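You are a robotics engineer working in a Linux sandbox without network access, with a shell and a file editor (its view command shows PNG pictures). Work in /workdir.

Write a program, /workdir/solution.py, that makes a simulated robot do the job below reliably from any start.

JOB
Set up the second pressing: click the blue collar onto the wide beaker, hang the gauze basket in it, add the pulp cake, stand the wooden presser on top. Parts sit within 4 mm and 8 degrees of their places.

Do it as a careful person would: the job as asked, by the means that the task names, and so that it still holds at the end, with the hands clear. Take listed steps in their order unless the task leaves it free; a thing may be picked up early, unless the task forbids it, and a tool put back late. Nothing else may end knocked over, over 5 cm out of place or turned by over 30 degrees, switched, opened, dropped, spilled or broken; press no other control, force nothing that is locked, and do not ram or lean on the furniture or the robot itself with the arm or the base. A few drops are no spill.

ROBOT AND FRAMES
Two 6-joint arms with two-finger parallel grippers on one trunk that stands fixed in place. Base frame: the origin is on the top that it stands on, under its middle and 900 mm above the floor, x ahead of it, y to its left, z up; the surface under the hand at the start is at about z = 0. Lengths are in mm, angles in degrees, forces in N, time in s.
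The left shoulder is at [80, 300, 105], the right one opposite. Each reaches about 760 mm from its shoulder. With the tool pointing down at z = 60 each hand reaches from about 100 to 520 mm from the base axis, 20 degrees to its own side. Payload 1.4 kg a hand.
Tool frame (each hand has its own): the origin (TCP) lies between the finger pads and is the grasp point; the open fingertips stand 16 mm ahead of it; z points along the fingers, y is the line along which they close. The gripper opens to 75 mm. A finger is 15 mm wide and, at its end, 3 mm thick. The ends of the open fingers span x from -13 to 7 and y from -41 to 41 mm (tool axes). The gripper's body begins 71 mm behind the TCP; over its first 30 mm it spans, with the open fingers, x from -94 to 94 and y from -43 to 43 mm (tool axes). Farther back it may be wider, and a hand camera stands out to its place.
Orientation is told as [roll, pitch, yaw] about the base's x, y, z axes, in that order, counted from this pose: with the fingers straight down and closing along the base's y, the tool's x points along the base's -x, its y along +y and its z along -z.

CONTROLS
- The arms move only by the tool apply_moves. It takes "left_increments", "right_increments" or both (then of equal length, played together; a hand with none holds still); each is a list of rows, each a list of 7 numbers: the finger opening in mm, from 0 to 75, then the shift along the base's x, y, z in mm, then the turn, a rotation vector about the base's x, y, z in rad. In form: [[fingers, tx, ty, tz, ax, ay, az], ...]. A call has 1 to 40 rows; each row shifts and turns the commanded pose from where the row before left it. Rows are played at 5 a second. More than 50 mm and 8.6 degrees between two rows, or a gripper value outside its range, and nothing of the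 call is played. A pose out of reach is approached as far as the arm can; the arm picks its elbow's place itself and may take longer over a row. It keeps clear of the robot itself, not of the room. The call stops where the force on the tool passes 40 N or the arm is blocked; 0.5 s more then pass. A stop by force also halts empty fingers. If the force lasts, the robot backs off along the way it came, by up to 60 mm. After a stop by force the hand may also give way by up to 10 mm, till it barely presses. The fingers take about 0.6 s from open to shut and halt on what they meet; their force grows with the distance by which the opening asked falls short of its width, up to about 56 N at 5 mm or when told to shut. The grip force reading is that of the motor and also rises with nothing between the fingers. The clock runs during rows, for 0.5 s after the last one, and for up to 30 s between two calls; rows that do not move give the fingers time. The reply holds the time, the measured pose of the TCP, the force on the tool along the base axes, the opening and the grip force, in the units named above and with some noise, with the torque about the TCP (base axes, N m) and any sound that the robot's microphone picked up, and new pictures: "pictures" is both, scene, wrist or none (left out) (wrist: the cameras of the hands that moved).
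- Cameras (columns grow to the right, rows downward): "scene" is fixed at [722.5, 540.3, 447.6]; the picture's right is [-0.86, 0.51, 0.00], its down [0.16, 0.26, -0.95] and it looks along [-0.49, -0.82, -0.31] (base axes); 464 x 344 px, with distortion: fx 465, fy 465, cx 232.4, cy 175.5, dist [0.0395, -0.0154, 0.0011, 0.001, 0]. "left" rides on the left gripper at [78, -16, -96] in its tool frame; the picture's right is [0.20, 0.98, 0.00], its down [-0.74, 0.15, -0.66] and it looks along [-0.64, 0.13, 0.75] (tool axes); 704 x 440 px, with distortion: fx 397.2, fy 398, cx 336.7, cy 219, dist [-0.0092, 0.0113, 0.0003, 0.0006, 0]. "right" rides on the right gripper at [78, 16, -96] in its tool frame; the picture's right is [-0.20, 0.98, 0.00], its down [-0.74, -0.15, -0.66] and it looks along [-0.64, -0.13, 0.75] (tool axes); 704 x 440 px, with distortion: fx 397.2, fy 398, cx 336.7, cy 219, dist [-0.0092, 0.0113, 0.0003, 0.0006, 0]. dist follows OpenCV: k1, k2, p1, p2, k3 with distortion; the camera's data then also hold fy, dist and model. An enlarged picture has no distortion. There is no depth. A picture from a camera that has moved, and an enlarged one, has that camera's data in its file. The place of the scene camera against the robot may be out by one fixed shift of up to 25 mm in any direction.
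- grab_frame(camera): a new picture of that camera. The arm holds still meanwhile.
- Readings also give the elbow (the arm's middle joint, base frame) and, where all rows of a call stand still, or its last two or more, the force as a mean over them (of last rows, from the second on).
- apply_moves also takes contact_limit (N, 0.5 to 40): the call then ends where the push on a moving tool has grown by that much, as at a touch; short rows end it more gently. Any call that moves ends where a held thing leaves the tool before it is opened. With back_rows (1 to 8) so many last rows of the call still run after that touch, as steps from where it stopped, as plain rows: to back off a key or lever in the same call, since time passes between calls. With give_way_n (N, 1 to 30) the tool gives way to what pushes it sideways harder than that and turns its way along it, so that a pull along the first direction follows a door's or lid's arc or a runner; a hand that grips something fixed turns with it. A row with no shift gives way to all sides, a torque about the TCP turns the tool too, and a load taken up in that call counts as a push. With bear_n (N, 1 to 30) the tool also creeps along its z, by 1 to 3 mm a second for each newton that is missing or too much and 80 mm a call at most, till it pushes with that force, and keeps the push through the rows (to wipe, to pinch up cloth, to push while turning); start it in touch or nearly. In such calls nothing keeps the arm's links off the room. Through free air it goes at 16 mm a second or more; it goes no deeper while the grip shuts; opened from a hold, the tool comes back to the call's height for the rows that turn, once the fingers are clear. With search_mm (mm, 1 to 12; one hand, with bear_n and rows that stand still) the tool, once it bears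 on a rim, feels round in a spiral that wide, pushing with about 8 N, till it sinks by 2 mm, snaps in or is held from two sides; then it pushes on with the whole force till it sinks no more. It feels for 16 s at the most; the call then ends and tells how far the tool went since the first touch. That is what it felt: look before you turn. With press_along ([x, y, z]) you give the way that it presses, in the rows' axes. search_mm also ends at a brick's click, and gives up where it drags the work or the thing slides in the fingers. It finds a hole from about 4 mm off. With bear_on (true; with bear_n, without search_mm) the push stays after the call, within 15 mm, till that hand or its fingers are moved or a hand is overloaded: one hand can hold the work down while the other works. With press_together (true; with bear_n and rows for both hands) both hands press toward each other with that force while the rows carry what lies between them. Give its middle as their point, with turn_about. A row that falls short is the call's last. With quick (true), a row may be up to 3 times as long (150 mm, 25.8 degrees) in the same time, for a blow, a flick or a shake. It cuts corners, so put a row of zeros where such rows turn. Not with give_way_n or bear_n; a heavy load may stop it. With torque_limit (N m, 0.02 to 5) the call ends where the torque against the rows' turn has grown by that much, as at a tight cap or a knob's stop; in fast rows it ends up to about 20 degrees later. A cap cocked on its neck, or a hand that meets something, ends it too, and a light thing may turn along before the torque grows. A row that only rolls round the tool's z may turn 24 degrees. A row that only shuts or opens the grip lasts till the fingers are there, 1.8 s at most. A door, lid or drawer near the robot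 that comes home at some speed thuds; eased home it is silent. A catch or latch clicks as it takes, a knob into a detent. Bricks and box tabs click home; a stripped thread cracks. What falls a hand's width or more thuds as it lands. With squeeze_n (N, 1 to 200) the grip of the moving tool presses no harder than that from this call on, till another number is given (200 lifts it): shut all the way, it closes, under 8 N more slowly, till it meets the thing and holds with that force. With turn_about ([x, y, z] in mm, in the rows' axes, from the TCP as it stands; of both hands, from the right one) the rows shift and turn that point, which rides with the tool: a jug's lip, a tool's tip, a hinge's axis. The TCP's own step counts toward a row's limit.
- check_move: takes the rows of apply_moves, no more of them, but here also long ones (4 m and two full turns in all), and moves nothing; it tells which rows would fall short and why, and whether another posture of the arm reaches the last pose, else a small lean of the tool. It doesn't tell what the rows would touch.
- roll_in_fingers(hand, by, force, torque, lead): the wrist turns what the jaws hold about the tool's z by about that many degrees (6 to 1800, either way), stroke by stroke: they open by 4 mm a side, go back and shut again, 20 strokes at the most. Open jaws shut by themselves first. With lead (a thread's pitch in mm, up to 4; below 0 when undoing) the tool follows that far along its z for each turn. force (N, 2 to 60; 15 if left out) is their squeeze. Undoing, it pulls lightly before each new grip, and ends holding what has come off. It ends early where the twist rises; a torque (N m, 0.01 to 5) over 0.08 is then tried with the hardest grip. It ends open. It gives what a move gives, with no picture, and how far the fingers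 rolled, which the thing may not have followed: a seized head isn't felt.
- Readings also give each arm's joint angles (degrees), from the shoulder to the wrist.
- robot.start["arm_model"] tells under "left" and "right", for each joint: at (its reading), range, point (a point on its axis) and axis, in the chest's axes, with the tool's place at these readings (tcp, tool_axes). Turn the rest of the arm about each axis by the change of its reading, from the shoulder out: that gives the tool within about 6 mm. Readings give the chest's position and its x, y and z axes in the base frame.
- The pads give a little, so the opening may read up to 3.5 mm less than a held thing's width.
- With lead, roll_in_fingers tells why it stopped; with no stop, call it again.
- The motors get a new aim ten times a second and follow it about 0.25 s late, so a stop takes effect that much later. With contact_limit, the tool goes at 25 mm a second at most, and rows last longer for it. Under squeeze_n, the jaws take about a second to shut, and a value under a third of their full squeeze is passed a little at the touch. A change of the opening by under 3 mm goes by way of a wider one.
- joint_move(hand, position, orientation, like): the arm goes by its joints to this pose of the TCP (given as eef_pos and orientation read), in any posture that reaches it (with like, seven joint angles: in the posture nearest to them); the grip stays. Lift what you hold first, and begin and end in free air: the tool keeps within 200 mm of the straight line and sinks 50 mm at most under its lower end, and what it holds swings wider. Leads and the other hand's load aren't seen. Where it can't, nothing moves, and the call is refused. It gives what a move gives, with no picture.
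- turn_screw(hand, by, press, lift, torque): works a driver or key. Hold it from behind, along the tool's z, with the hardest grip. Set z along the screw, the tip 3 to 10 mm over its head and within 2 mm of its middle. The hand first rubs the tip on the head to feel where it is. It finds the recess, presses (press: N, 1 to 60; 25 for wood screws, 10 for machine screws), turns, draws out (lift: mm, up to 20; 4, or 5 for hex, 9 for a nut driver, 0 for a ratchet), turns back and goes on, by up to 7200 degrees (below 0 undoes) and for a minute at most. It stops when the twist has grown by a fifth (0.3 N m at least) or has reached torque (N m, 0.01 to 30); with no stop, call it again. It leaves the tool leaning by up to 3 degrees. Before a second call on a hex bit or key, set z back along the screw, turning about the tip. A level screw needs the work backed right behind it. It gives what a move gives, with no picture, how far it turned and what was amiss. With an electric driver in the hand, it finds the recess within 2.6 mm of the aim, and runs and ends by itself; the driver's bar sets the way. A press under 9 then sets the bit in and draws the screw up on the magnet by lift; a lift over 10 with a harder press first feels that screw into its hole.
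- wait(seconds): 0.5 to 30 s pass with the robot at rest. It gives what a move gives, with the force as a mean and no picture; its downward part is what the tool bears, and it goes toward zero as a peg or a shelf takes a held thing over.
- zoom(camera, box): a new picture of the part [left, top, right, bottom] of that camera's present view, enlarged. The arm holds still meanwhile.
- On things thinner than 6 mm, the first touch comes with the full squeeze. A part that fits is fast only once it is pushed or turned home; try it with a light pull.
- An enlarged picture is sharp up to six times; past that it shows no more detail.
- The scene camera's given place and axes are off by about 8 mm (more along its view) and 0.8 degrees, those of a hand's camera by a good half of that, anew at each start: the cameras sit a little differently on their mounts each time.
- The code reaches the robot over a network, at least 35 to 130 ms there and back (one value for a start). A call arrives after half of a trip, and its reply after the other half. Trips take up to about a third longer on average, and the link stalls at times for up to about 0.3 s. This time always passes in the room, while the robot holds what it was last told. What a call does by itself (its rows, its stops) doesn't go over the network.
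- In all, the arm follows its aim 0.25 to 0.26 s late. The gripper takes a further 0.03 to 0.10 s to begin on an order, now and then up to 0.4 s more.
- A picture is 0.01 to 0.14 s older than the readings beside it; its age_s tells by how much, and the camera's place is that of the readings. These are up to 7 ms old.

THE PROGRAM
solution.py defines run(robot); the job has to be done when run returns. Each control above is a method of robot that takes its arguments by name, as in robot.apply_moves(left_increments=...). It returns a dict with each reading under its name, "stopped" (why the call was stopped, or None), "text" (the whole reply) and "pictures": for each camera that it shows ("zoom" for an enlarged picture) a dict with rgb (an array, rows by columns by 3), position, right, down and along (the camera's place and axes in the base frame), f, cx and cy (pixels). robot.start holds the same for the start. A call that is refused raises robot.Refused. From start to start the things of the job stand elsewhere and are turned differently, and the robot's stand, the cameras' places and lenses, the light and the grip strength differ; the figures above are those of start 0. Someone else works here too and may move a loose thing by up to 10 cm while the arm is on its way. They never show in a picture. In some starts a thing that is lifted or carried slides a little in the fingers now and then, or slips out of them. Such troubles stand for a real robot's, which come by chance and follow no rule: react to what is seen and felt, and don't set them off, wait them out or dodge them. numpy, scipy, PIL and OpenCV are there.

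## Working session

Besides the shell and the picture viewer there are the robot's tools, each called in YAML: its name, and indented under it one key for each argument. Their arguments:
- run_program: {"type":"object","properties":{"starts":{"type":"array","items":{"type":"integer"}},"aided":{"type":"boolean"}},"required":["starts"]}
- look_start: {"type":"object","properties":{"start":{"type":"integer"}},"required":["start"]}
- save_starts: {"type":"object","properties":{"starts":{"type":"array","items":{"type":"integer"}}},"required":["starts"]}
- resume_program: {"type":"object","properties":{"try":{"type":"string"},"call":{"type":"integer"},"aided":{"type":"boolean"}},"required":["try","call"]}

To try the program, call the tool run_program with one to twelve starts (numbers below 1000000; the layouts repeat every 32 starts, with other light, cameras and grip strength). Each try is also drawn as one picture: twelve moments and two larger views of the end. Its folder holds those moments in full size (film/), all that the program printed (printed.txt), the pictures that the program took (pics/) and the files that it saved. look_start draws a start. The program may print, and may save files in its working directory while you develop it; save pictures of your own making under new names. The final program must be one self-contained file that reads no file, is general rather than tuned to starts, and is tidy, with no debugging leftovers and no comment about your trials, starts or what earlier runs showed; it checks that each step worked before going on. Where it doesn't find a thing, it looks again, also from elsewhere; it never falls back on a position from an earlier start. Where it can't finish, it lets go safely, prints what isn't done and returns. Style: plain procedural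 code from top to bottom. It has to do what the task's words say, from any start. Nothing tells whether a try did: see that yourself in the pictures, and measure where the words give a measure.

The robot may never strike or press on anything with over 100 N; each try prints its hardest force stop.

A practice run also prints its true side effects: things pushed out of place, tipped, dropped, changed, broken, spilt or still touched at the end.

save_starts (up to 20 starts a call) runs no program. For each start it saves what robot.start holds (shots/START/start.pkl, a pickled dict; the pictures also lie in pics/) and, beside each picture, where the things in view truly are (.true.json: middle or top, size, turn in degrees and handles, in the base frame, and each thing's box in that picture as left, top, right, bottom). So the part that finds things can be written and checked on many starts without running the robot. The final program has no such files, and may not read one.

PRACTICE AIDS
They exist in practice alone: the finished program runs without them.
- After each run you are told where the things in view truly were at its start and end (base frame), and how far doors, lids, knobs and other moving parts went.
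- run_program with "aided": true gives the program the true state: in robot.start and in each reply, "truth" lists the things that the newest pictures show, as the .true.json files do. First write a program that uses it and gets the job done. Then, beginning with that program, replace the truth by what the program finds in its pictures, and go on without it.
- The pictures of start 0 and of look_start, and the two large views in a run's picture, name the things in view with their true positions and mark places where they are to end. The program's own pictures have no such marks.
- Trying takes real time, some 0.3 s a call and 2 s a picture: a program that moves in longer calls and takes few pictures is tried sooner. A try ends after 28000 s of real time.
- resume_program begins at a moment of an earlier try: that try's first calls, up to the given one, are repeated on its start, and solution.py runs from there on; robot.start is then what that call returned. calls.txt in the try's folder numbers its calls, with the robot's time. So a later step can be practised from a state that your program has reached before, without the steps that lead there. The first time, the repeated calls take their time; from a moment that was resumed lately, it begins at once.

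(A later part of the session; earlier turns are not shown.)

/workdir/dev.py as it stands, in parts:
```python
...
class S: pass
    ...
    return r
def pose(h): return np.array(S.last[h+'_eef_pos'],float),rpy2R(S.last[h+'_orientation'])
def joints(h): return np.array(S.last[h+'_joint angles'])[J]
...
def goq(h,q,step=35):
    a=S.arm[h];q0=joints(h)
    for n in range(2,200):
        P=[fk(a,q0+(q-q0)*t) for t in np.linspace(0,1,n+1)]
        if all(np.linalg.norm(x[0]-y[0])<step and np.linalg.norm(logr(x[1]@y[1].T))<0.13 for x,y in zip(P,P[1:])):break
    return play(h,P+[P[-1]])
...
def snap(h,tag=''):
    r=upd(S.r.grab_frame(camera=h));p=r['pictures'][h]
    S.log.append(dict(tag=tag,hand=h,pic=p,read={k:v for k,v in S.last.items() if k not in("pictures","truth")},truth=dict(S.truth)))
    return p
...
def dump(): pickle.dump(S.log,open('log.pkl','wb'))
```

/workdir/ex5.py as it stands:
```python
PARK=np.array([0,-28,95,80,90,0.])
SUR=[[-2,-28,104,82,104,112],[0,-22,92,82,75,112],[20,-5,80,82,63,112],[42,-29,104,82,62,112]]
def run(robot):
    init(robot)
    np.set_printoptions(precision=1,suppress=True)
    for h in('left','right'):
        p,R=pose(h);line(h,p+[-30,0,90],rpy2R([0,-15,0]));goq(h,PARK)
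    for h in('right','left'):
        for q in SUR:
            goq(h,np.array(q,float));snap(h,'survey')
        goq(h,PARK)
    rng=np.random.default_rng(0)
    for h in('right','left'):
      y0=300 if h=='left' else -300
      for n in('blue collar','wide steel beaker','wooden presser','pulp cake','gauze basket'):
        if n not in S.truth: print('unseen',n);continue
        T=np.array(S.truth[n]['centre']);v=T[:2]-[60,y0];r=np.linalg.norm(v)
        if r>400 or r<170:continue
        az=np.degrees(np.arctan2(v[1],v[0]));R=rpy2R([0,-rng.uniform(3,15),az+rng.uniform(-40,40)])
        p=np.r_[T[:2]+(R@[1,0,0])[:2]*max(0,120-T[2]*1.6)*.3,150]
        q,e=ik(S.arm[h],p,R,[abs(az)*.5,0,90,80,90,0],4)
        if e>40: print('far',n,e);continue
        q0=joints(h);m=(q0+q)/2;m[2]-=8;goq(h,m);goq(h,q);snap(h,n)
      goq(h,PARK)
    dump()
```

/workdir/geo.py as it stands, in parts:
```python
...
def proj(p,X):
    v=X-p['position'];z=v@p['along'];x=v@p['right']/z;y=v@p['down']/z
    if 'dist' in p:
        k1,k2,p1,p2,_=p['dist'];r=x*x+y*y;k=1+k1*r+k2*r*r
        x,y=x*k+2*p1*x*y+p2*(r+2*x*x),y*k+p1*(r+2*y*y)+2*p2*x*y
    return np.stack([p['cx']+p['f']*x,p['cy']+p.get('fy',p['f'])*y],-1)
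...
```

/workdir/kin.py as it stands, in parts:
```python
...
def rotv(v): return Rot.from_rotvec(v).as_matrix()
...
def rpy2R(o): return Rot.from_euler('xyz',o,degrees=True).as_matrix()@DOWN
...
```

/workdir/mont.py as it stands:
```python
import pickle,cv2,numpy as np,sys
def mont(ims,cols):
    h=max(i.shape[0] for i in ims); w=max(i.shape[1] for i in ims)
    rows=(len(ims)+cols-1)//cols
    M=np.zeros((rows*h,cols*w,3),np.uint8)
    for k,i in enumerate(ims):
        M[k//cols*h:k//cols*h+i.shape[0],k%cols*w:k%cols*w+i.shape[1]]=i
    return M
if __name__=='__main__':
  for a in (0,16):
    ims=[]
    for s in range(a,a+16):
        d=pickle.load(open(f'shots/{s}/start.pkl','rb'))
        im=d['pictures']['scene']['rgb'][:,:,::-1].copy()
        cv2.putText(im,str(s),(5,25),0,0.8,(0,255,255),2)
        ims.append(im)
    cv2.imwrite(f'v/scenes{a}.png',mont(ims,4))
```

View /workdir/v/a.png

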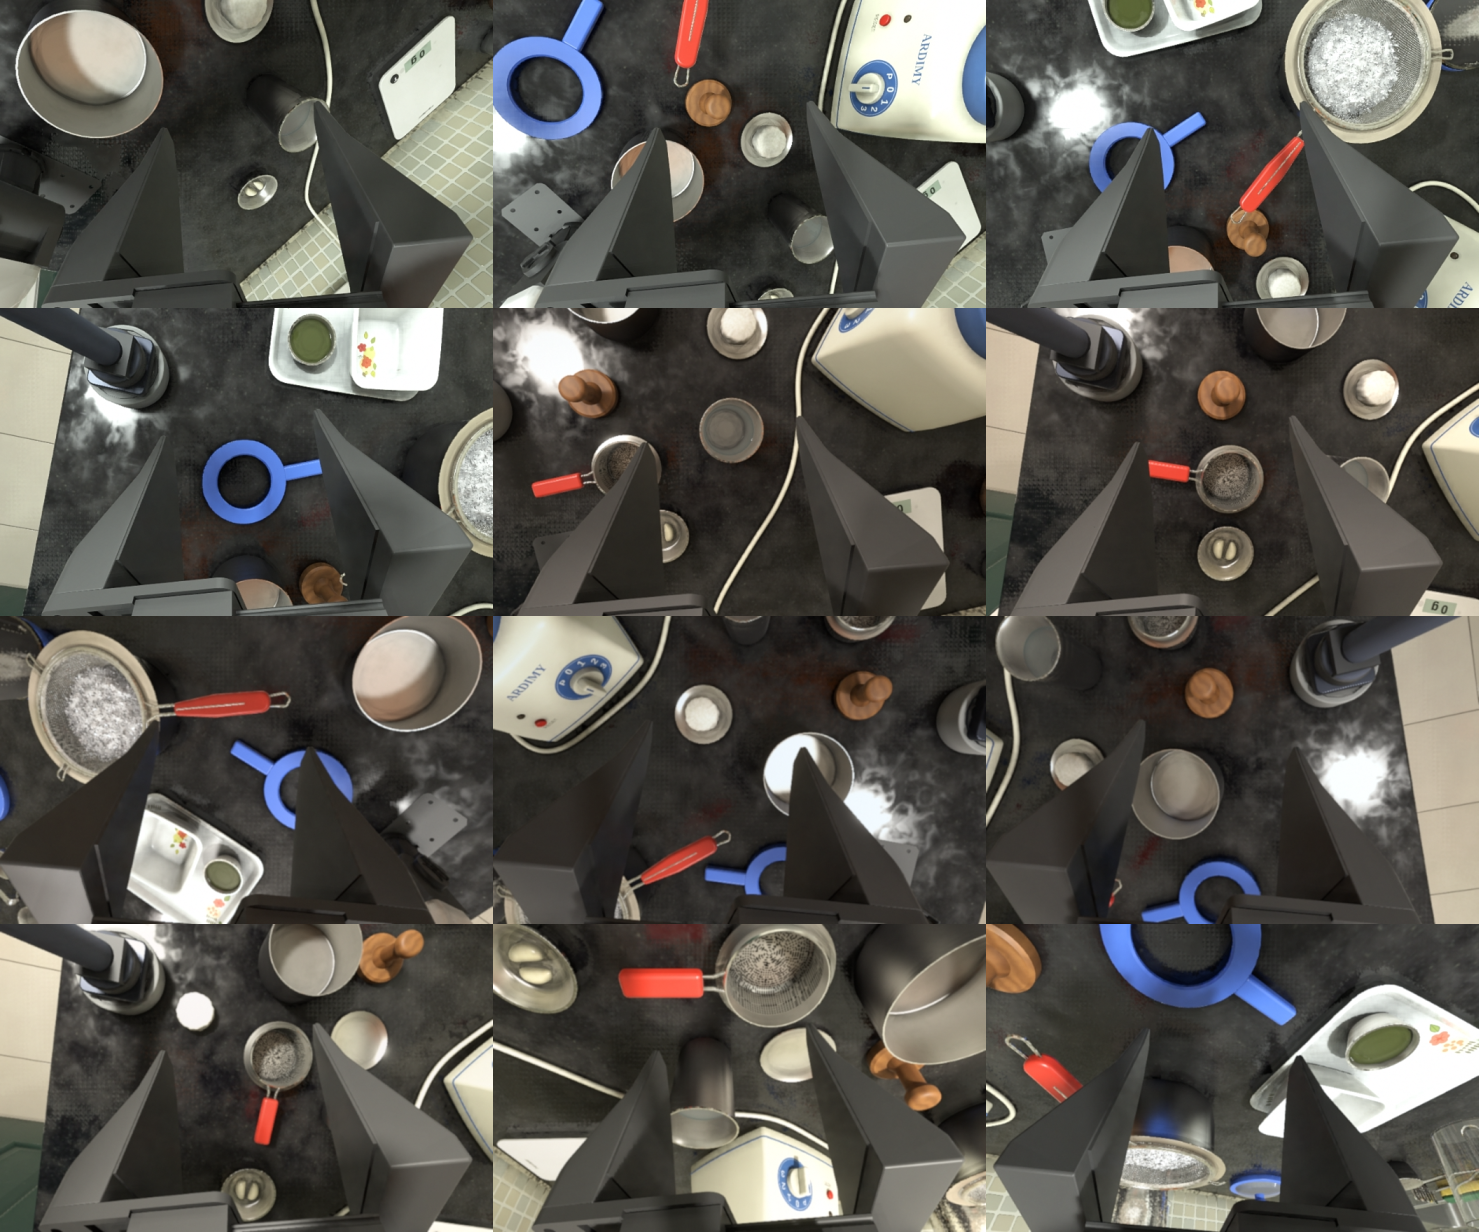

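```bash
cd /workdir; python3 - <<'E'
from geo import *
from mont import mont
for h in('left','right'):
    M=[]
    for s in range(32):
        d=pickle.load(open(f'shots/{s}/start.pkl','rb'));p=d['pictures'][h];R=rpy2R(d[h+'_orientation'])
        M.append(np.vstack([R.T@(p['position']-d[h+'_eef_pos']),100*R.T@p['right'],100*R.T@p['down'],100*R.T@p['along']]))
    print(h,np.mean(M,0),np.std(M,0).max(1))
L=pickle.load(open('runs/007_start27/log.pkl','rb'))
ims=[(255*(l['pic']['rgb'][:,:,::-1]/255)**.55).astype(np.uint8) for l in L if 'box' not in l]
ims=[ims[i] for i in(0,5)]
for s,h in ((32,'right'),(56,'right')):
    L=[l for l in pickle.load(open(f'runs/009_start{s}/log.pkl','rb')) if l['hand']==h]
    G=[np.hypot(cv2.Sobel(g,-1,1,0),cv2.Sobel(g,-1,0,1)) for g in [np.log(cv2.GaussianBlur(l['pic']['rgb'].sum(2).astype(np.float32),(0,0),.8)+20) for l in L]]
    ims.append(cv2.cvtColor(np.clip(np.median(G,0)*300,0,255).astype(np.uint8),cv2.COLOR_GRAY2BGR))
for im in ims:
    for x in range(0,704,100): cv2.putText(im,'|'+str(x),(x,12),0,.4,(0,255,255))
    for y in range(100,440,100): cv2.putText(im,'_'+str(y),(0,y),0,.4,(0,255,255))
cv2.imwrite('v/a.png',mont(ims,2))
E
```

```text
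left [[ 78.37 -16.15 -95.77]
 [ 20.26  97.93   0.01]
 [-73.87  15.29 -65.64]
 [-64.28  13.29  75.44]] [0.53 0.09 0.09 0.1 ]
right [[ 78.22  16.13 -96.38]
 [-20.31  97.92   0.  ]
 [-73.86 -15.31 -65.65]
 [-64.29 -13.34  75.43]] [0.44 0.1  0.1  0.09]
```

View /workdir/v/a.png

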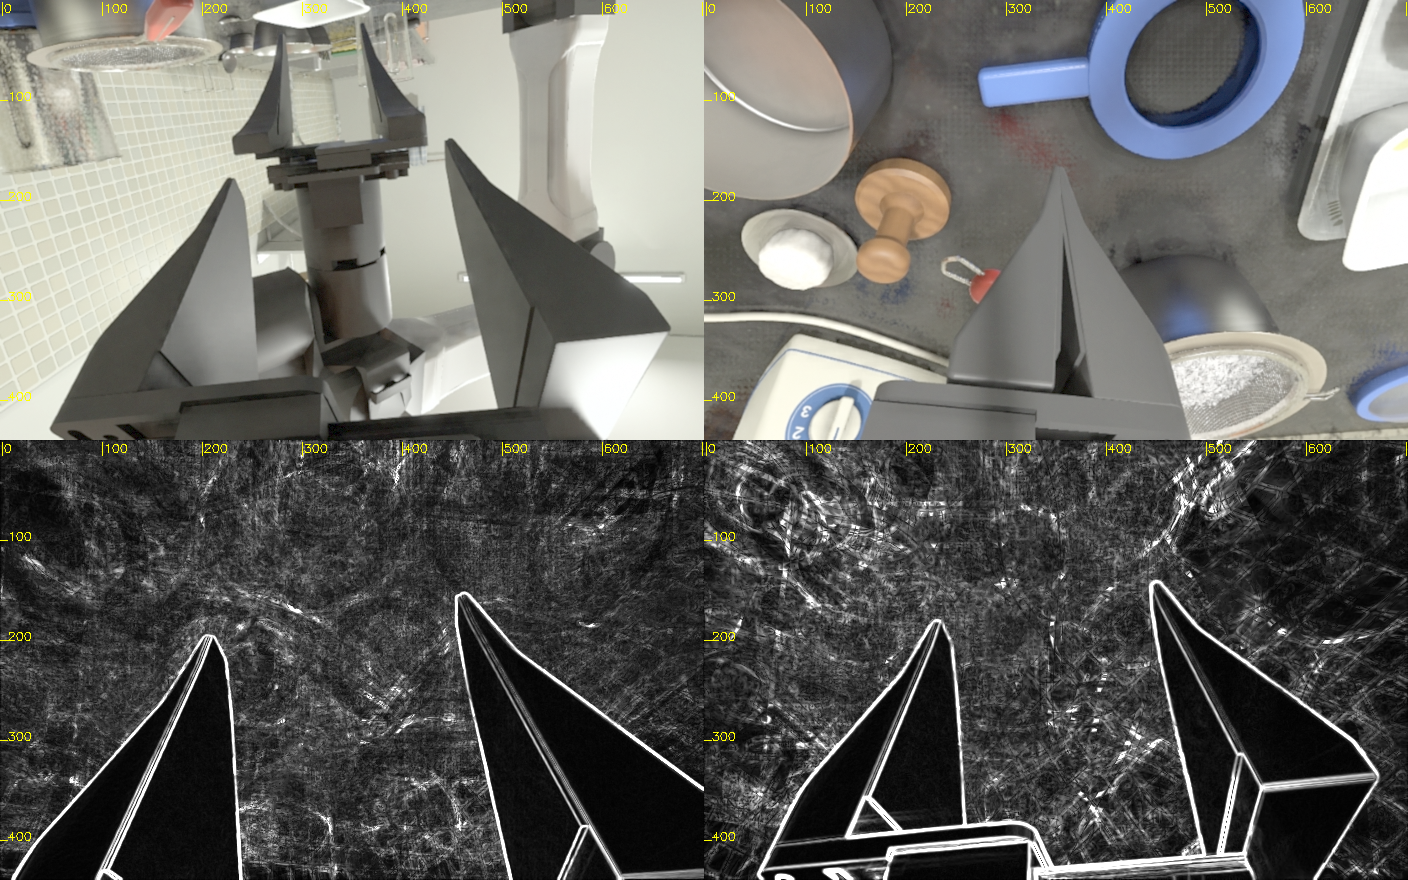

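```bash
cd /workdir; cat > fing.py <<'E'
from geo import *
from mont import mont
import glob,sys
MP=np.array([78.3,16.1,-96.1]);MR=np.array([[-.2029,.9792,0],[-.7386,-.153,-.6565],[-.6428,-.1332,.7543]]).T
def mount(h):
    if h=='right':return MP,MR
    m=np.diag([1,-1,1.]);return m@MP,m@MR@np.diag([-1,1,1.])
def cam(h,x):
    P,R=mount(h);R=rotv(x[3:]/100)@R
    return dict(position=P+x[:3],right=R[:,0],down=R[:,1],along=R[:,2],f=397.2,fy=398,cx=336.7,cy=219,dist=[-0.0092,0.0113,0.0003,0.0006,0])
def outline(m,w):
    # m: t_tip,t1,z1,t2, b_tip,b1,b2
    V=np.array([[7,m[3],-40],[7,m[1],m[2]],[7,m[0],16],[7,0,16],[m[4],0,16],[m[5],0,0],[m[6],0,-40]])
    P=[];T=[]
    for s in(1,-1):
        W=(V+[0,w/2,0])*[1,s,1]
        for k,n in enumerate((14,8,2,3,6,14)):
            if w<20 and k>2: continue
            for f in (np.arange(n)+.5)/n: P.append(W[k]+f*(W[k+1]-W[k]));T.append(W[k+1]-W[k])
    T=np.array(T);return np.array(P),T/np.linalg.norm(T,axis=1)[:,None]
sets=[]
for f in sorted(glob.glob('runs/009*/log.pkl'))+['runs/005_start1/log.pkl','runs/008_start17/log.pkl']:
  A=pickle.load(open(f,'rb'))
  for h in('left','right'):
    L=[l for l in A if l['hand']==h and 'box' not in l]
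    G=np.median([np.hypot(cv2.Sobel(g,-1,1,0),cv2.Sobel(g,-1,0,1)) for g in [np.log(cv2.GaussianBlur(l['pic']['rgb'].sum(2).astype(np.float32),(0,0),.8)+20) for l in L]],0).astype(np.float32)
    sets.append((h,G,np.mean([l['read'][h+'_opening'] for l in L])))
m=np.array([3,5.5,-2,22,-4,-14,-45.])
X=[]
g=np.stack(np.meshgrid(*[np.arange(-14,14.1,1)]*3),-1).reshape(-1,3)
for h,G,w in sets:
    P,T=outline(m,w);P=P[P[:,2]>-15];u=proj(cam(h,np.zeros(6)),P[None]-g[:,None]).astype(np.float32)
    s=cv2.remap(cv2.GaussianBlur(np.minimum(G,1),(0,0),2),u[...,0],u[...,1],cv2.INTER_LINEAR).mean(1);X.append(np.r_[g[s.argmax()],0,0,0])
X=np.array(X)
for rng in(10,8,6,4,3,3):
    M=[]
    for (h,G,w),x in zip(sets,X):
        P,T=outline(m,w);c=cam(h,x);u=proj(c,P);n=proj(c,P+.1*T)-u;n=np.c_[n[:,1],-n[:,0]];n/=np.linalg.norm(n,axis=1)[:,None]
        t=np.arange(-rng,rng+.1,.25);mm=(u[:,None]+n[:,None]*t[None,:,None]).astype(np.float32)
        pr=gaussian_filter1d(cv2.remap(G,mm[...,0],mm[...,1],cv2.INTER_LINEAR),2,axis=1);M.append((u+n*t[pr.argmax(1)][:,None],n,pr.max(1)>.3))
    def res(v):
        return np.concatenate([((proj(cam(h,x),outline(v[:7],w)[0])-a)*n).sum(1)[ok] for (h,G,w),x,(a,n,ok) in zip(sets,v[7:].reshape(-1,6),M)]+[v[7:].reshape(-1,6)[:,3:].ravel()*1.])
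    s=least_squares(res,np.r_[m,X.ravel()],loss='soft_l1',f_scale=.7);m=s.x[:7];X=s.x[7:].reshape(-1,6)
print(m,np.median(abs(s.fun)));print(X);print(X.mean(0))
ims=[]
for (h,G,w),x in list(zip(sets,X))[:4]:
    im=cv2.cvtColor(np.clip(G*100,0,255).astype(np.uint8),cv2.COLOR_GRAY2BGR);im=cv2.resize(im,None,fx=2,fy=2)
    for u in proj(cam(h,x),outline(m,w)[0]): cv2.circle(im,(int(u[0]*2+1),int(u[1]*2+1)),2,(0,0,255),-1)
    ims.append(im[250:750,200:1250])
cv2.imwrite('v/a.png',mont(ims[:2],1))
E
python3 fing.py
```

```text
[  2.92   6.44 -14.17  15.15  -4.97 -20.22 -50.2 ] 0.2598824037838697
[[ -5.7   -1.27  -7.33   0.52   7.77  -1.12]
 [-11.26  -1.37   7.85  -1.24   6.73  -0.29]
 [ -4.63   0.3   -9.54   0.68   7.63  -0.81]
 [ -3.9    4.47  -7.49  -0.72   6.9    0.57]
 [ -6.66  -1.69  -4.99   0.74   7.3   -1.  ]
 [ -4.42  -2.34 -11.06  -1.04   7.     0.08]
 [ -5.11  -1.06  -9.98   0.92   7.79  -0.8 ]
 [ -5.67  -0.99 -11.18  -0.42   7.3    0.57]
 [ -9.55   6.35  -0.41   0.37   6.47   0.43]
 [ -6.47  -3.52  -6.15  -0.17   6.83   0.3 ]
 [ -5.12   2.05  -2.2    1.27   7.27  -0.22]
 [ -5.99  -3.1   -4.41  -0.55   7.38   0.32]]
[-6.21 -0.18 -5.57  0.03  7.2  -0.17]
```

View /workdir/v/a.png

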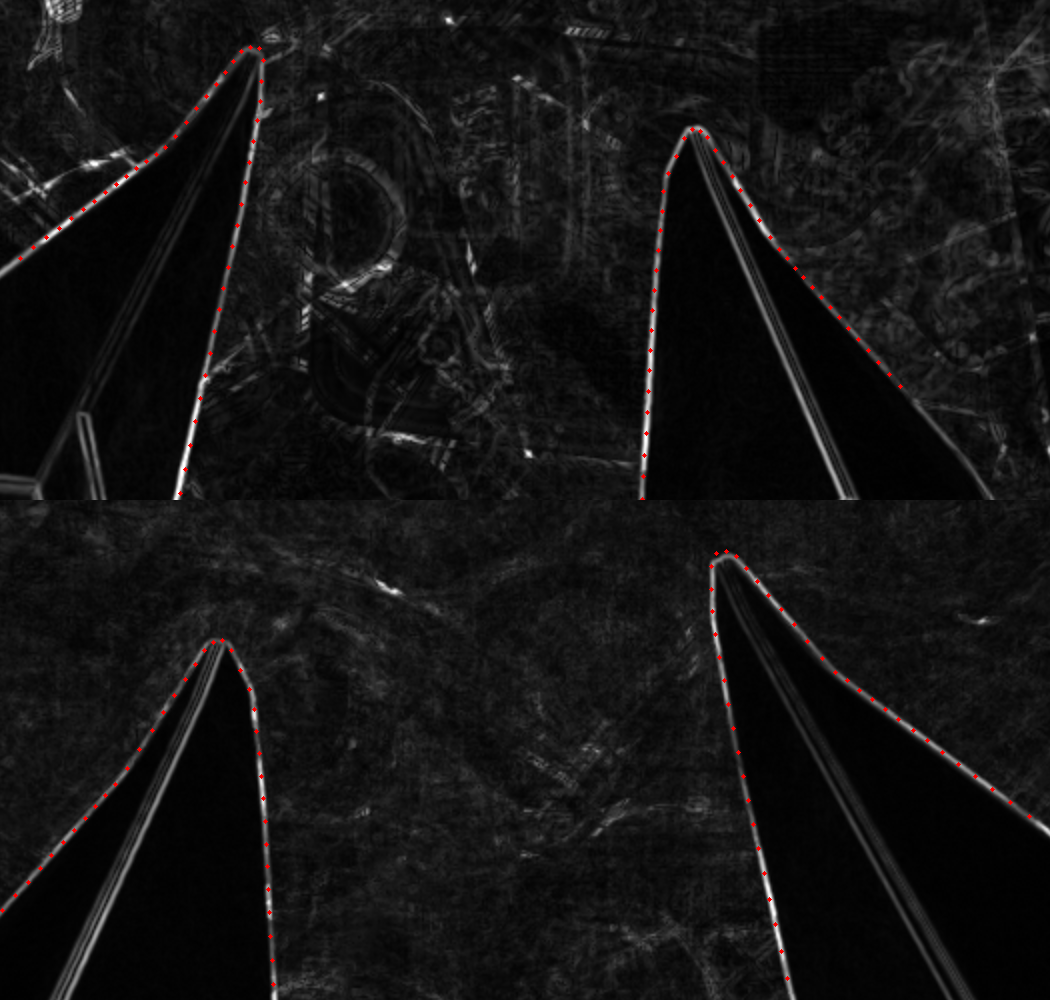

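```bash
cd /workdir; python3 - <<'E'
s=open('ex5.py').read()
s=s.replace("""        for q in SUR:
            goq(h,np.array(q,float));snap(h,'survey')
""","""        S.grip[h]=75;goq(h,np.array([10,-25,95,82,80,60.]));snap(h,'cal')
        S.grip[h]=0
        for q in SUR[::-1]+([[-35,-28,104,82,80,112]] if h=='right' and S.truth['gauze basket']['centre'][1]<-400 else []):
            goq(h,np.array(q,float));snap(h,'survey')
""").replace("q0=joints(h);m=","S.grip[h]=[75,35,55,20][rng.integers(4)];q0=joints(h);m=").replace("[-2,-28,104,82,104,112],","[5,-28,104,82,100,112],").replace("default_rng(0)","default_rng(int(abs(S.truth['gauze basket']['centre'][0])))")
open('ex5.py','w').write(s)
E
cat kin.py dev.py ex5.py > solution.py
```

```text
(no output)
```

run_program:
  starts: [85,44,54,62,41,47,35]
  aided: true

```text
start 85: the program ran to its end; ended at 60 s after 42 calls; force stops 0; side effects: none; picture: runs/010_start85/film.png
truly, at the start (base frame, mm): wide steel beaker middle [228.0, -285.0, 40.0], turned -90.0 degrees; gauze basket middle [48.0, -474.0, 30.0], turned -168.0 degrees; pulp cake middle [388.0, -361.0, 15.0], turned -93.0 degrees; wooden presser middle [345.0, -255.0, 39.0], turned -90.0 degrees; blue collar middle [219.0, -106.0, 8.0], turned 23.0 degrees; steel saucer middle [388.0, -361.0, 4.0], turned -93.0 degrees; mixer speed dial middle [524.0, -356.0, 89.0], turned to -0.0 degrees (shut 0.0, open 105.0); teaspoon middle [500.0, 265.0, 7.0], turned -6.0 degrees; mixer reset button middle [590.0, -296.0, 86.0], slid to -0.0 (shut 0.0, open 3.0); square bowl middle [341.0, 117.0, 32.0], turned -78.0 degrees; square plate middle [296.0, 156.0, 8.0], turned -85.0 degrees; steel tumbler middle [344.0, -487.0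, 53.0], turned -90.0 degrees; strainer middle [447.0, -94.0, 76.0], turned -139.0 degrees; mixer grinder middle [628.0, -402.0, 100.0], turned -132.0 degrees; mixer cord middle [497.0, -523.0, 18.0]; chilli paste bowl middle [235.0, 97.0, 18.0], turned -90.0 degrees
truly, at the end (base frame, mm): wide steel beaker middle [228.0, -285.0, 40.0], turned -90.0 degrees; gauze basket middle [48.0, -474.0, 30.0], turned -168.0 degrees; pulp cake middle [388.0, -361.0, 15.0], turned -93.0 degrees; wooden presser middle [345.0, -255.0, 39.0], turned -90.0 degrees; blue collar middle [219.0, -106.0, 8.0], turned 23.0 degrees; steel saucer middle [388.0, -361.0, 4.0], turned -93.0 degrees; steel tumbler middle [344.0, -487.0, 53.0], turned -90.0 degrees; square plate middle [296.0, 156.0, 8.0], turned -85.0 degrees; square bowl middle [341.0, 117.0, 32.0], turned -78.0 degrees; chilli paste bowl middle [235.0, 97.0, 18.0], turned -90.0 degrees; mixer speed dial middle [524.0, -356.0, 89.0], turned to -0.0 degrees (shut 0.0, open 105.0); strainer middle [447.0, -94.0, 76.0], turned -139.0 degrees; mixer reset button middle [590.0, -296.0, 86.0], slid to -0.0 (shut 0.0, open 3.0); mixer coupler middle [628.0, -402.0, 184.0], turned to -0.0 degrees (shut 0.0, open 360.0); mixer cord middle [497.0, -523.0, 18.0]; coconut pulp middle [511.0, -40.0, 67.0]
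truly, parts that move: mixer speed dial turns from 0 (shut) to 105 (open) degrees: -0 at the start, -0 to -0 on the way, -0 at the end; mixer reset button slides from 0 (shut) to 3 (open) mm: -0 at the start, -0 to -0 on the way, -0 at the end; mixer coupler turns from 0 (shut) to 360 (open) degrees: -0 at the start, -0 to -0 on the way, -0 at the end; kitchen scale tare button slides from 0 (shut) to 2 (open) mm: -0 at the start, -0 to -0 on the way, -0 at the end

start 44: the program ran to its end; ended at 59 s after 43 calls; force stops 0; side effects: none; picture: runs/010_start44/film.png
truly, at the start (base frame, mm): wide steel beaker middle [175.0, -61.0, 40.0], turned 94.0 degrees; gauze basket middle [190.0, -246.0, 30.0], turned -91.0 degrees; pulp cake middle [367.0, -183.0, 15.0], turned -96.0 degrees; wooden presser middle [345.0, -55.0, 39.0], turned -90.0 degrees; blue collar middle [168.0, 128.0, 8.0], turned 171.0 degrees; steel tumbler middle [344.0, -287.0, 53.0], turned -90.0 degrees; square bowl middle [341.0, 317.0, 32.0], turned -78.0 degrees; mixer cord middle [497.0, -323.0, 18.0]; square plate middle [296.0, 356.0, 8.0], turned -85.0 degrees; steel saucer middle [367.0, -183.0, 4.0], turned -96.0 degrees; strainer middle [447.0, 106.0, 76.0], turned -139.0 degrees; coconut pulp middle [511.0, 160.0, 67.0]; chilli paste bowl middle [235.0, 297.0, 18.0], turned -90.0 degrees; steel pot middle [513.0, 161.0, 50.0], turned -90.0 degrees; mixer speed dial middle [524.0, -156.0, 89.0], turned to -0.0 degrees (shut 0.0, open 105.0); teaspoon middle [500.0, 465.0, 7.0], turned -6.0 degrees
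truly, at the end (base frame, mm): wide steel beaker middle [175.0, -61.0, 40.0], turned 94.0 degrees; gauze basket middle [190.0, -246.0, 30.0], turned -91.0 degrees; pulp cake middle [367.0, -183.0, 15.0], turned -96.0 degrees; wooden presser middle [345.0, -55.0, 39.0], turned -90.0 degrees; blue collar middle [168.0, 128.0, 8.0], turned 171.0 degrees; steel tumbler middle [344.0, -287.0, 53.0], turned -90.0 degrees; chilli paste bowl middle [235.0, 297.0, 18.0], turned -90.0 degrees; square bowl middle [341.0, 317.0, 32.0], turned -78.0 degrees; square plate middle [296.0, 356.0, 8.0], turned -85.0 degrees; peeled garlic clove middle [230.0, -431.0, 8.0]; garlic bowl middle [220.0, -430.0, 12.0], turned -90.0 degrees; peeled garlic clove middle [210.0, -428.0, 8.0]; steel saucer middle [367.0, -183.0, 4.0], turned -96.0 degrees; strainer middle [447.0, 106.0, 76.0], turned -139.0 degrees; mixer cord middle [497.0, -323.0, 18.0]; mixer speed dial middle [524.0, -156.0, 89.0], turned to -0.0 degrees (shut 0.0, open 105.0)
truly, parts that move: mixer speed dial turns from 0 (shut) to 105 (open) degrees: -0 at the start, -0 to -0 on the way, -0 at the end; mixer coupler turns from 0 (shut) to 360 (open) degrees: -0 at the start, -0 to -0 on the way, -0 at the end; mixer reset button slides from 0 (shut) to 3 (open) mm: -0 at the start, -0 to -0 on the way, -0 at the end

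start 54: the program ran to its end; ended at 62 s after 46 calls; force stops 0; side effects: none; picture: runs/010_start54/film.png
truly, at the start (base frame, mm): wide steel beaker middle [180.0, 54.0, 40.0], turned -175.0 degrees; gauze basket middle [142.0, -109.0, 30.0], turned -177.0 degrees; pulp cake middle [324.0, 32.0, 15.0], turned -82.0 degrees; wooden presser middle [345.0, 145.0, 39.0], turned -90.0 degrees; blue collar middle [267.0, 318.0, 8.0], turned 4.0 degrees; strainer middle [447.0, 305.0, 76.0], turned -141.0 degrees; kitchen scale tare button middle [545.0, -264.0, 19.0], slid to -0.0 (shut 0.0, open 2.0); garlic bowl middle [220.0, -230.0, 12.0], turned -90.0 degrees; coconut pulp middle [512.0, 356.0, 67.0]; mixer cord middle [497.0, -123.0, 18.0]; steel tumbler middle [344.0, -87.0, 53.0], turned -90.0 degrees; steel pot middle [513.0, 361.0, 50.0], turned -90.0 degrees; kitchen scale middle [600.0, -350.0, 9.0], turned 180.0 degrees; chilli paste bowl middle [235.0, 497.0, 18.0], turned -90.0 degrees; square bowl middle [341.0, 517.0, 32.0], turned -78.0 degrees; steel saucer middle [324.0, 32.0, 4.0], turned -82.0 degrees
truly, at the end (base frame, mm): wide steel beaker middle [180.0, 54.0, 40.0], turned -175.0 degrees; gauze basket middle [142.0, -109.0, 30.0], turned -177.0 degrees; pulp cake middle [324.0, 32.0, 15.0], turned -82.0 degrees; wooden presser middle [345.0, 145.0, 39.0], turned -90.0 degrees; blue collar middle [267.0, 318.0, 8.0], turned 4.0 degrees; mixer plug middle [260.0, -473.0, 210.0], turned -180.0 degrees; garlic bowl middle [220.0, -230.0, 12.0], turned -90.0 degrees; strainer middle [447.0, 305.0, 76.0], turned -141.0 degrees; chilli paste bowl middle [235.0, 497.0, 18.0], turned -90.0 degrees; steel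 tumbler middle [344.0, -87.0, 53.0], turned -90.0 degrees; coconut pulp middle [512.0, 356.0, 67.0]; square bowl middle [341.0, 517.0, 32.0], turned -78.0 degrees; steel pot middle [513.0, 361.0, 50.0], turned -90.0 degrees; square plate middle [296.0, 556.0, 8.0], turned -85.0 degrees; steel saucer middle [324.0, 32.0, 4.0], turned -82.0 degrees; kitchen scale tare button middle [545.0, -264.0, 19.0], slid to -0.0 (shut 0.0, open 2.0)
truly, parts that move: kitchen scale tare button slides from 0 (shut) to 2 (open) mm: -0 at the start, -0 to -0 on the way, -0 at the end; top right counter unit drawer slides from 0 (shut) to 475 (open) mm: 0 at the start, 0 to 0 on the way, 0 at the end; mixer speed dial turns from 0 (shut) to 105 (open) degrees: -0 at the start, -0 to -0 on the way, -0 at the end; mixer reset button slides from 0 (shut) to 3 (open) mm: -0 at the start, -0 to -0 on the way, -0 at the end

start 62: the program ran to its end; ended at 52 s after 40 calls; force stops 0; side effects: none; picture: runs/010_start62/film.png
truly, at the start (base frame, mm): wide steel beaker middle [228.0, -85.0, 40.0], turned -90.0 degrees; gauze basket middle [238.0, -280.0, 30.0], turned -94.0 degrees; pulp cake middle [364.0, -144.0, 15.0], turned -83.0 degrees; wooden presser middle [71.0, -140.0, 39.0], turned 176.0 degrees; blue collar middle [211.0, 103.0, 8.0], turned 15.0 degrees; steel tumbler middle [344.0, -287.0, 53.0], turned -90.0 degrees; square bowl middle [341.0, 317.0, 32.0], turned -78.0 degrees; mixer cord middle [497.0, -323.0, 18.0]; square plate middle [296.0, 356.0, 8.0], turned -85.0 degrees; strainer middle [447.0, 106.0, 76.0], turned -139.0 degrees; coconut pulp middle [511.0, 160.0, 67.0]; mixer speed dial middle [524.0, -156.0, 89.0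], turned to -0.0 degrees (shut 0.0, open 105.0); steel pot middle [513.0, 161.0, 50.0], turned -90.0 degrees; chilli paste bowl middle [235.0, 297.0, 18.0], turned -90.0 degrees; steel saucer middle [364.0, -144.0, 4.0], turned -83.0 degrees; teaspoon middle [500.0, 465.0, 7.0], turned -6.0 degrees
truly, at the end (base frame, mm): wide steel beaker middle [228.0, -85.0, 40.0], turned -90.0 degrees; gauze basket middle [238.0, -280.0, 30.0], turned -94.0 degrees; pulp cake middle [364.0, -144.0, 15.0], turned -83.0 degrees; wooden presser middle [71.0, -140.0, 39.0], turned 176.0 degrees; blue collar middle [211.0, 103.0, 8.0], turned 15.0 degrees; steel tumbler middle [344.0, -287.0, 53.0], turned -90.0 degrees; chilli paste bowl middle [235.0, 297.0, 18.0], turned -90.0 degrees; square bowl middle [341.0, 317.0, 32.0], turned -78.0 degrees; square plate middle [296.0, 356.0, 8.0], turned -85.0 degrees; peeled garlic clove middle [230.0, -431.0, 8.0]; garlic bowl middle [220.0, -430.0, 12.0], turned -90.0 degrees; peeled garlic clove middle [210.0, -428.0, 8.0]; steel saucer middle [364.0, -144.0, 4.0], turned -83.0 degrees; strainer middle [447.0, 106.0, 76.0], turned -139.0 degrees; mixer cord middle [497.0, -323.0, 18.0]; coconut pulp middle [511.0, 160.0, 67.0]
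truly, parts that move: mixer speed dial turns from 0 (shut) to 105 (open) degrees: -0 at the start, -0 to -0 on the way, -0 at the end; mixer coupler turns from 0 (shut) to 360 (open) degrees: -0 at the start, -0 to -0 on the way, -0 at the end; mixer reset button slides from 0 (shut) to 3 (open) mm: -0 at the start, -0 to -0 on the way, -0 at the end

start 41: the program ran to its end; ended at 58 s after 43 calls; force stops 0; side effects: none; picture: runs/010_start41/film.png
truly, at the start (base frame, mm): wide steel beaker middle [228.0, -185.0, 40.0], turned -90.0 degrees; gauze basket middle [211.0, -354.0, 30.0], turned -94.0 degrees; pulp cake middle [383.0, -283.0, 15.0], turned -88.0 degrees; wooden presser middle [345.0, -155.0, 39.0], turned -90.0 degrees; blue collar middle [135.0, -9.0, 8.0], turned 93.0 degrees; steel saucer middle [383.0, -283.0, 4.0], turned -88.0 degrees; square bowl middle [341.0, 217.0, 32.0], turned -78.0 degrees; steel tumbler middle [344.0, -387.0, 53.0], turned -90.0 degrees; mixer speed dial middle [524.0, -256.0, 89.0], turned to -0.0 degrees (shut 0.0, open 105.0); square plate middle [296.0, 256.0, 8.0], turned -85.0 degrees; teaspoon middle [500.0, 365.0, 7.0], turned -6.0 degrees; mixer cord middle [497.0, -423.0, 18.0]; chilli paste bowl middle [235.0, 197.0, 18.0], turned -90.0 degrees; mixer grinder middle [628.0, -302.0, 100.0], turned -132.0 degrees; mixer coupler middle [628.0, -302.0, 184.0], turned to -0.0 degrees (shut 0.0, open 360.0); coconut pulp middle [511.0, 60.0, 67.0]
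truly, at the end (base frame, mm): wide steel beaker middle [228.0, -185.0, 40.0], turned -90.0 degrees; gauze basket middle [211.0, -354.0, 30.0], turned -94.0 degrees; pulp cake middle [383.0, -283.0, 15.0], turned -88.0 degrees; wooden presser middle [345.0, -155.0, 39.0], turned -90.0 degrees; blue collar middle [135.0, -9.0, 8.0], turned 93.0 degrees; steel tumbler middle [344.0, -387.0, 53.0], turned -90.0 degrees; square bowl middle [341.0, 217.0, 32.0], turned -78.0 degrees; square plate middle [296.0, 256.0, 8.0], turned -85.0 degrees; chilli paste bowl middle [235.0, 197.0, 18.0], turned -90.0 degrees; steel saucer middle [383.0, -283.0, 4.0], turned -88.0 degrees; mixer speed dial middle [524.0, -256.0, 89.0], turned to -0.0 degrees (shut 0.0, open 105.0); peeled garlic clove middle [210.0, -528.0, 8.0]; garlic bowl middle [220.0, -530.0, 12.0], turned -90.0 degrees; peeled garlic clove middle [230.0, -531.0, 8.0]; mixer cord middle [497.0, -423.0, 18.0]; teaspoon middle [500.0, 365.0, 7.0], turned -6.0 degrees
truly, parts that move: mixer speed dial turns from 0 (shut) to 105 (open) degrees: -0 at the start, -0 to -0 on the way, -0 at the end; mixer coupler turns from 0 (shut) to 360 (open) degrees: -0 at the start, -0 to -0 on the way, -0 at the end; mixer reset button slides from 0 (shut) to 3 (open) mm: -0 at the start, -0 to -0 on the way, -0 at the end

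start 47: the program ran to its end; ended at 56 s after 43 calls; force stops 0; side effects: none; picture: runs/010_start47/film.png
truly, at the start (base frame, mm): wide steel beaker middle [228.0, 15.0, 40.0], turned -90.0 degrees; gauze basket middle [118.0, -148.0, 30.0], turned -39.0 degrees; pulp cake middle [372.0, -74.0, 15.0], turned -94.0 degrees; wooden presser middle [345.0, 45.0, 39.0], turned -90.0 degrees; blue collar middle [302.0, 183.0, 8.0], turned 180.0 degrees; strainer middle [446.0, 206.0, 76.0], turned -140.0 degrees; coconut pulp middle [512.0, 259.0, 67.0]; steel tumbler middle [344.0, -187.0, 53.0], turned -90.0 degrees; steel pot middle [513.0, 261.0, 50.0], turned -90.0 degrees; mixer cord middle [497.0, -223.0, 18.0]; square bowl middle [341.0, 417.0, 32.0], turned -78.0 degrees; kitchen scale tare button middle [545.0, -364.0, 19.0], slid to -0.0 (shut 0.0, open 2.0); garlic bowl middle [220.0, -330.0, 12.0], turned -90.0 degrees; chilli paste bowl middle [235.0, 397.0, 18.0], turned -90.0 degrees; square plate middle [296.0, 456.0, 8.0], turned -85.0 degrees; steel saucer middle [372.0, -74.0, 4.0], turned -94.0 degrees
truly, at the end (base frame, mm): wide steel beaker middle [228.0, 15.0, 40.0], turned -90.0 degrees; gauze basket middle [118.0, -148.0, 30.0], turned -39.0 degrees; pulp cake middle [372.0, -74.0, 15.0], turned -94.0 degrees; wooden presser middle [345.0, 45.0, 39.0], turned -90.0 degrees; blue collar middle [302.0, 183.0, 8.0], turned 180.0 degrees; steel tumbler middle [344.0, -187.0, 53.0], turned -90.0 degrees; garlic bowl middle [220.0, -330.0, 12.0], turned -90.0 degrees; chilli paste bowl middle [235.0, 397.0, 18.0], turned -90.0 degrees; square bowl middle [341.0, 417.0, 32.0], turned -78.0 degrees; strainer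 middle [446.0, 206.0, 76.0], turned -140.0 degrees; square plate middle [296.0, 456.0, 8.0], turned -85.0 degrees; coconut pulp middle [512.0, 259.0, 67.0]; steel pot middle [513.0, 261.0, 50.0], turned -90.0 degrees; mixer cord middle [497.0, -223.0, 18.0]; steel saucer middle [372.0, -74.0, 4.0], turned -94.0 degrees; kitchen scale tare button middle [545.0, -364.0, 19.0], slid to -0.0 (shut 0.0, open 2.0)
truly, parts that move: kitchen scale tare button slides from 0 (shut) to 2 (open) mm: -0 at the start, -0 to -0 on the way, -0 at the end; mixer speed dial turns from 0 (shut) to 105 (open) degrees: -0 at the start, -0 to -0 on the way, -0 at the end; socket switch turns from -8 (shut) to 8 (open) degrees: 8 at the start, 8 to 8 on the way, 8 at the end; mixer reset button slides from 0 (shut) to 3 (open) mm: -0 at the start, -0 to -0 on the way, -0 at the end; top right counter unit drawer slides from 0 (shut) to 475 (open) mm: 0 at the start, 0 to 0 on the way, 0 at the end

start 35: the program ran to its end; ended at 55 s after 40 calls; force stops 0; side effects: none; picture: runs/010_start35/film.png
truly, at the start (base frame, mm): wide steel beaker middle [228.0, 65.0, 40.0], turned -90.0 degrees; gauze basket middle [189.0, -119.0, 30.0], turned -93.0 degrees; pulp cake middle [361.0, -11.0, 15.0], turned -85.0 degrees; wooden presser middle [345.0, 95.0, 39.0], turned -90.0 degrees; blue collar middle [237.0, 260.0, 8.0], turned 165.0 degrees; strainer middle [447.0, 257.0, 76.0], turned -139.0 degrees; coconut pulp middle [511.0, 311.0, 67.0]; steel pot middle [513.0, 311.0, 50.0], turned -90.0 degrees; kitchen scale tare button middle [545.0, -314.0, 19.0], slid to -0.0 (shut 0.0, open 2.0); steel tumbler middle [344.0, -137.0, 53.0], turned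 -90.0 degrees; mixer cord middle [497.0, -173.0, 18.0]; square bowl middle [341.0, 467.0, 32.0], turned -78.0 degrees; garlic bowl middle [220.0, -280.0, 12.0], turned -90.0 degrees; chilli paste bowl middle [235.0, 447.0, 18.0], turned -90.0 degrees; kitchen scale middle [600.0, -400.0, 9.0], turned 180.0 degrees; square plate middle [296.0, 506.0, 8.0], turned -85.0 degrees
truly, at the end (base frame, mm): wide steel beaker middle [228.0, 65.0, 40.0], turned -90.0 degrees; gauze basket middle [189.0, -119.0, 30.0], turned -93.0 degrees; pulp cake middle [361.0, -11.0, 15.0], turned -85.0 degrees; wooden presser middle [345.0, 95.0, 39.0], turned -90.0 degrees; blue collar middle [237.0, 260.0, 8.0], turned 165.0 degrees; mixer plug middle [260.0, -523.0, 210.0], turned -180.0 degrees; garlic bowl middle [220.0, -280.0, 12.0], turned -90.0 degrees; socket switch middle [182.0, -530.0, 209.0], turned to 8.0 degrees (shut -8.0, open 8.0); steel tumbler middle [344.0, -137.0, 53.0], turned -90.0 degrees; strainer middle [447.0, 257.0, 76.0], turned -139.0 degrees; chilli paste bowl middle [235.0, 447.0, 18.0], turned -90.0 degrees; square bowl middle [341.0, 467.0, 32.0], turned -78.0 degrees; coconut pulp middle [511.0, 311.0, 67.0]; square plate middle [296.0, 506.0, 8.0], turned -85.0 degrees; steel pot middle [513.0, 311.0, 50.0], turned -90.0 degrees; mixer cord middle [497.0, -173.0, 18.0]
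truly, parts that move: kitchen scale tare button slides from 0 (shut) to 2 (open) mm: -0 at the start, -0 to -0 on the way, -0 at the end; mixer speed dial turns from 0 (shut) to 105 (open) degrees: -0 at the start, -0 to -0 on the way, -0 at the end; socket switch turns from -8 (shut) to 8 (open) degrees: 8 at the start, 8 to 8 on the way, 8 at the end; mixer reset button slides from 0 (shut) to 3 (open) mm: -0 at the start, -0 to -0 on the way, -0 at the end
```

```bash
cd /workdir; cat > fing2.py <<'E'
exec(open('fing.py').read().split('def outline')[0])
def verts(m):
    return np.array([[m[0],m[1],-40],[m[2],m[3],m[4]],[m[5],m[6],16],[7,m[7],16],[m[8],m[7],m[9]],[m[10],m[11],0],[m[12],m[13],-35]])
def outline(m,w):
    V=verts(m);P=[];T=[]
    for s in(1,-1):
        W=(V+[0,w/2,0])*[1,s,1]
        for k,n in enumerate((8,10,1,2,5,10)):
            if w<45 and k>1: continue
            for f in (np.arange(n)+.5)/n: P.append(W[k]+f*(W[k+1]-W[k]));T.append(W[k+1]-W[k])
    T=np.array(T);return np.array(P),T/np.linalg.norm(T,axis=1)[:,None]
sets=[]
for f in sorted(glob.glob('runs/010*/log.pkl')):
  A=pickle.load(open(f,'rb'))
  for h in('left','right'):
    L=[l for l in A if l['hand']==h and 'box' not in l]
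    sets.append((h,[(np.hypot(cv2.Sobel(g,-1,1,0),cv2.Sobel(g,-1,0,1)),l['read'][h+'_opening']) for l in L for g in [np.log(cv2.GaussianBlur(l['pic']['rgb'].sum(2).astype(np.float32),(0,0),.8)+20)]]))
m0=np.array([9,18,8,7,-12,7,3,0,-4,16,-19,1,-44,3.]);m=m0.copy()
X=[]
g=np.stack(np.meshgrid(*[np.arange(-16,16.1,1.1)]*3),-1).reshape(-1,3)
for h,L in sets:
    s=0
    for G,w in L:
        P,T=outline(m,w);P=P[P[:,2]>-10];u=proj(cam(h,np.zeros(6)),P[None]-g[:,None]).astype(np.float32)
        s=s+cv2.remap(cv2.GaussianBlur(np.minimum(G,1),(0,0),2),u[...,0],u[...,1],cv2.INTER_LINEAR).mean(1)
    X.append(np.r_[g[s.argmax()],0,0,0])
X=np.array(X)
for rng in(10,8,6,4,3,3):
    M=[]
    for (h,L),x in zip(sets,X):
      M.append([])
      for G,w in L:
        P,T=outline(m,w);c=cam(h,x);u=proj(c,P);n=proj(c,P+.1*T)-u;n=np.c_[n[:,1],-n[:,0]];n/=np.linalg.norm(n,axis=1)[:,None]
        t=np.arange(-rng,rng+.1,.25);mm=(u[:,None]+n[:,None]*t[None,:,None]).astype(np.float32)
        pr=gaussian_filter1d(cv2.remap(G,mm[...,0],mm[...,1],cv2.INTER_LINEAR),2,axis=1);M[-1].append((u+n*t[pr.argmax(1)][:,None],n,pr.max(1)>.4,round(w*2)/2))
    def rs(i,m,x,cache):
        c=cam(sets[i][0],x);o=[]
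        for a,n,ok,w in M[i]:
            if w not in cache: cache[w]=outline(m,w)[0]
            o.append(((proj(c,cache[w])-a)*n).sum(1)[ok])
        return np.r_[np.concatenate(o),x[3:]*2]
    for it in range(4):
        c0={};cm=[{} for k in range(14)];Js=[];rr=[]
        for i,x in enumerate(X):
            r=rs(i,m,x,c0);Jm=np.zeros((len(r),14+X.size));w=1/np.sqrt(1+(r/max(.5,rng/5))**2);w[-3:]=1
            for k in range(14): Jm[:,k]=(rs(i,m+np.eye(14)[k]*.01,x,cm[k])-r)/.01
            for k in range(6): Jm[:,14+6*i+k]=(rs(i,m,x+np.eye(6)[k]*.01,c0)-r)/.01
            Js.append(Jm*w[:,None]);rr.append(r*w)
        pr=np.zeros((17,14+X.size));pr[:14,:14]=np.eye(14)*.5;pr[7,7]=30
        for k in range(3): pr[14+k,17+k::6]=30
        d=np.linalg.lstsq(np.vstack(Js+[pr]),-np.r_[np.concatenate(rr),pr[:14,:14]@(m-m0),X[:,3:].sum(0)*30],rcond=None)[0];m+=d[:14];X+=d[14:].reshape(-1,6)
print(verts(m),np.median(abs(np.concatenate(rr))));print(X);print(X.mean(0),X.std(0))
pickle.dump(X,open('mounts.pkl','wb'))
E
time python3 fing2.py
```

```text
[[ 10.02  17.61 -40.  ]
 [  9.75   6.59 -13.06]
 [  9.19   1.61  16.  ]
 [  7.    -0.03  16.  ]
 [ -2.89  -0.03  16.97]
 [-15.8   -0.46   0.  ]
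 [-46.51   1.61 -35.  ]] 0.3930641298712978
[[-0.14  0.72  2.6  -0.19  0.09 -0.01]
 [-1.61 -4.41  6.64 -0.28  0.27 -0.17]
 [ 2.67 -1.39  2.07  0.13 -0.1   1.17]
 [-2.49 -2.09  2.66  0.1   0.27 -0.47]
 [ 4.66 -2.85 -0.24  0.53 -0.22 -0.55]
 [ 0.57  0.63 -4.3  -0.38 -0.25 -0.42]
 [ 5.04  0.12  1.47  0.39 -0.12 -0.46]
 [ 2.51  3.15 -1.93 -0.81 -0.14  0.41]
 [ 3.81  0.18  1.55  1.14 -0.39  1.04]
 [ 5.17 -2.79  2.06 -0.24 -0.18 -0.22]
 [ 2.78 -2.06 -1.7  -0.1   0.48  0.07]
 [-1.16  1.81  3.48 -0.24  0.36 -0.61]
 [ 3.02 -6.51 -3.69  0.17 -0.42  0.76]
 [ 3.41  2.89 -4.38 -0.2   0.35 -0.54]]
[ 2.02 -0.9   0.45  0.   -0.   -0.  ] [2.45 2.67 3.14 0.45 0.29 0.59]
real	0m14.878s
user	0m15.013s
sys	0m2.626s
```

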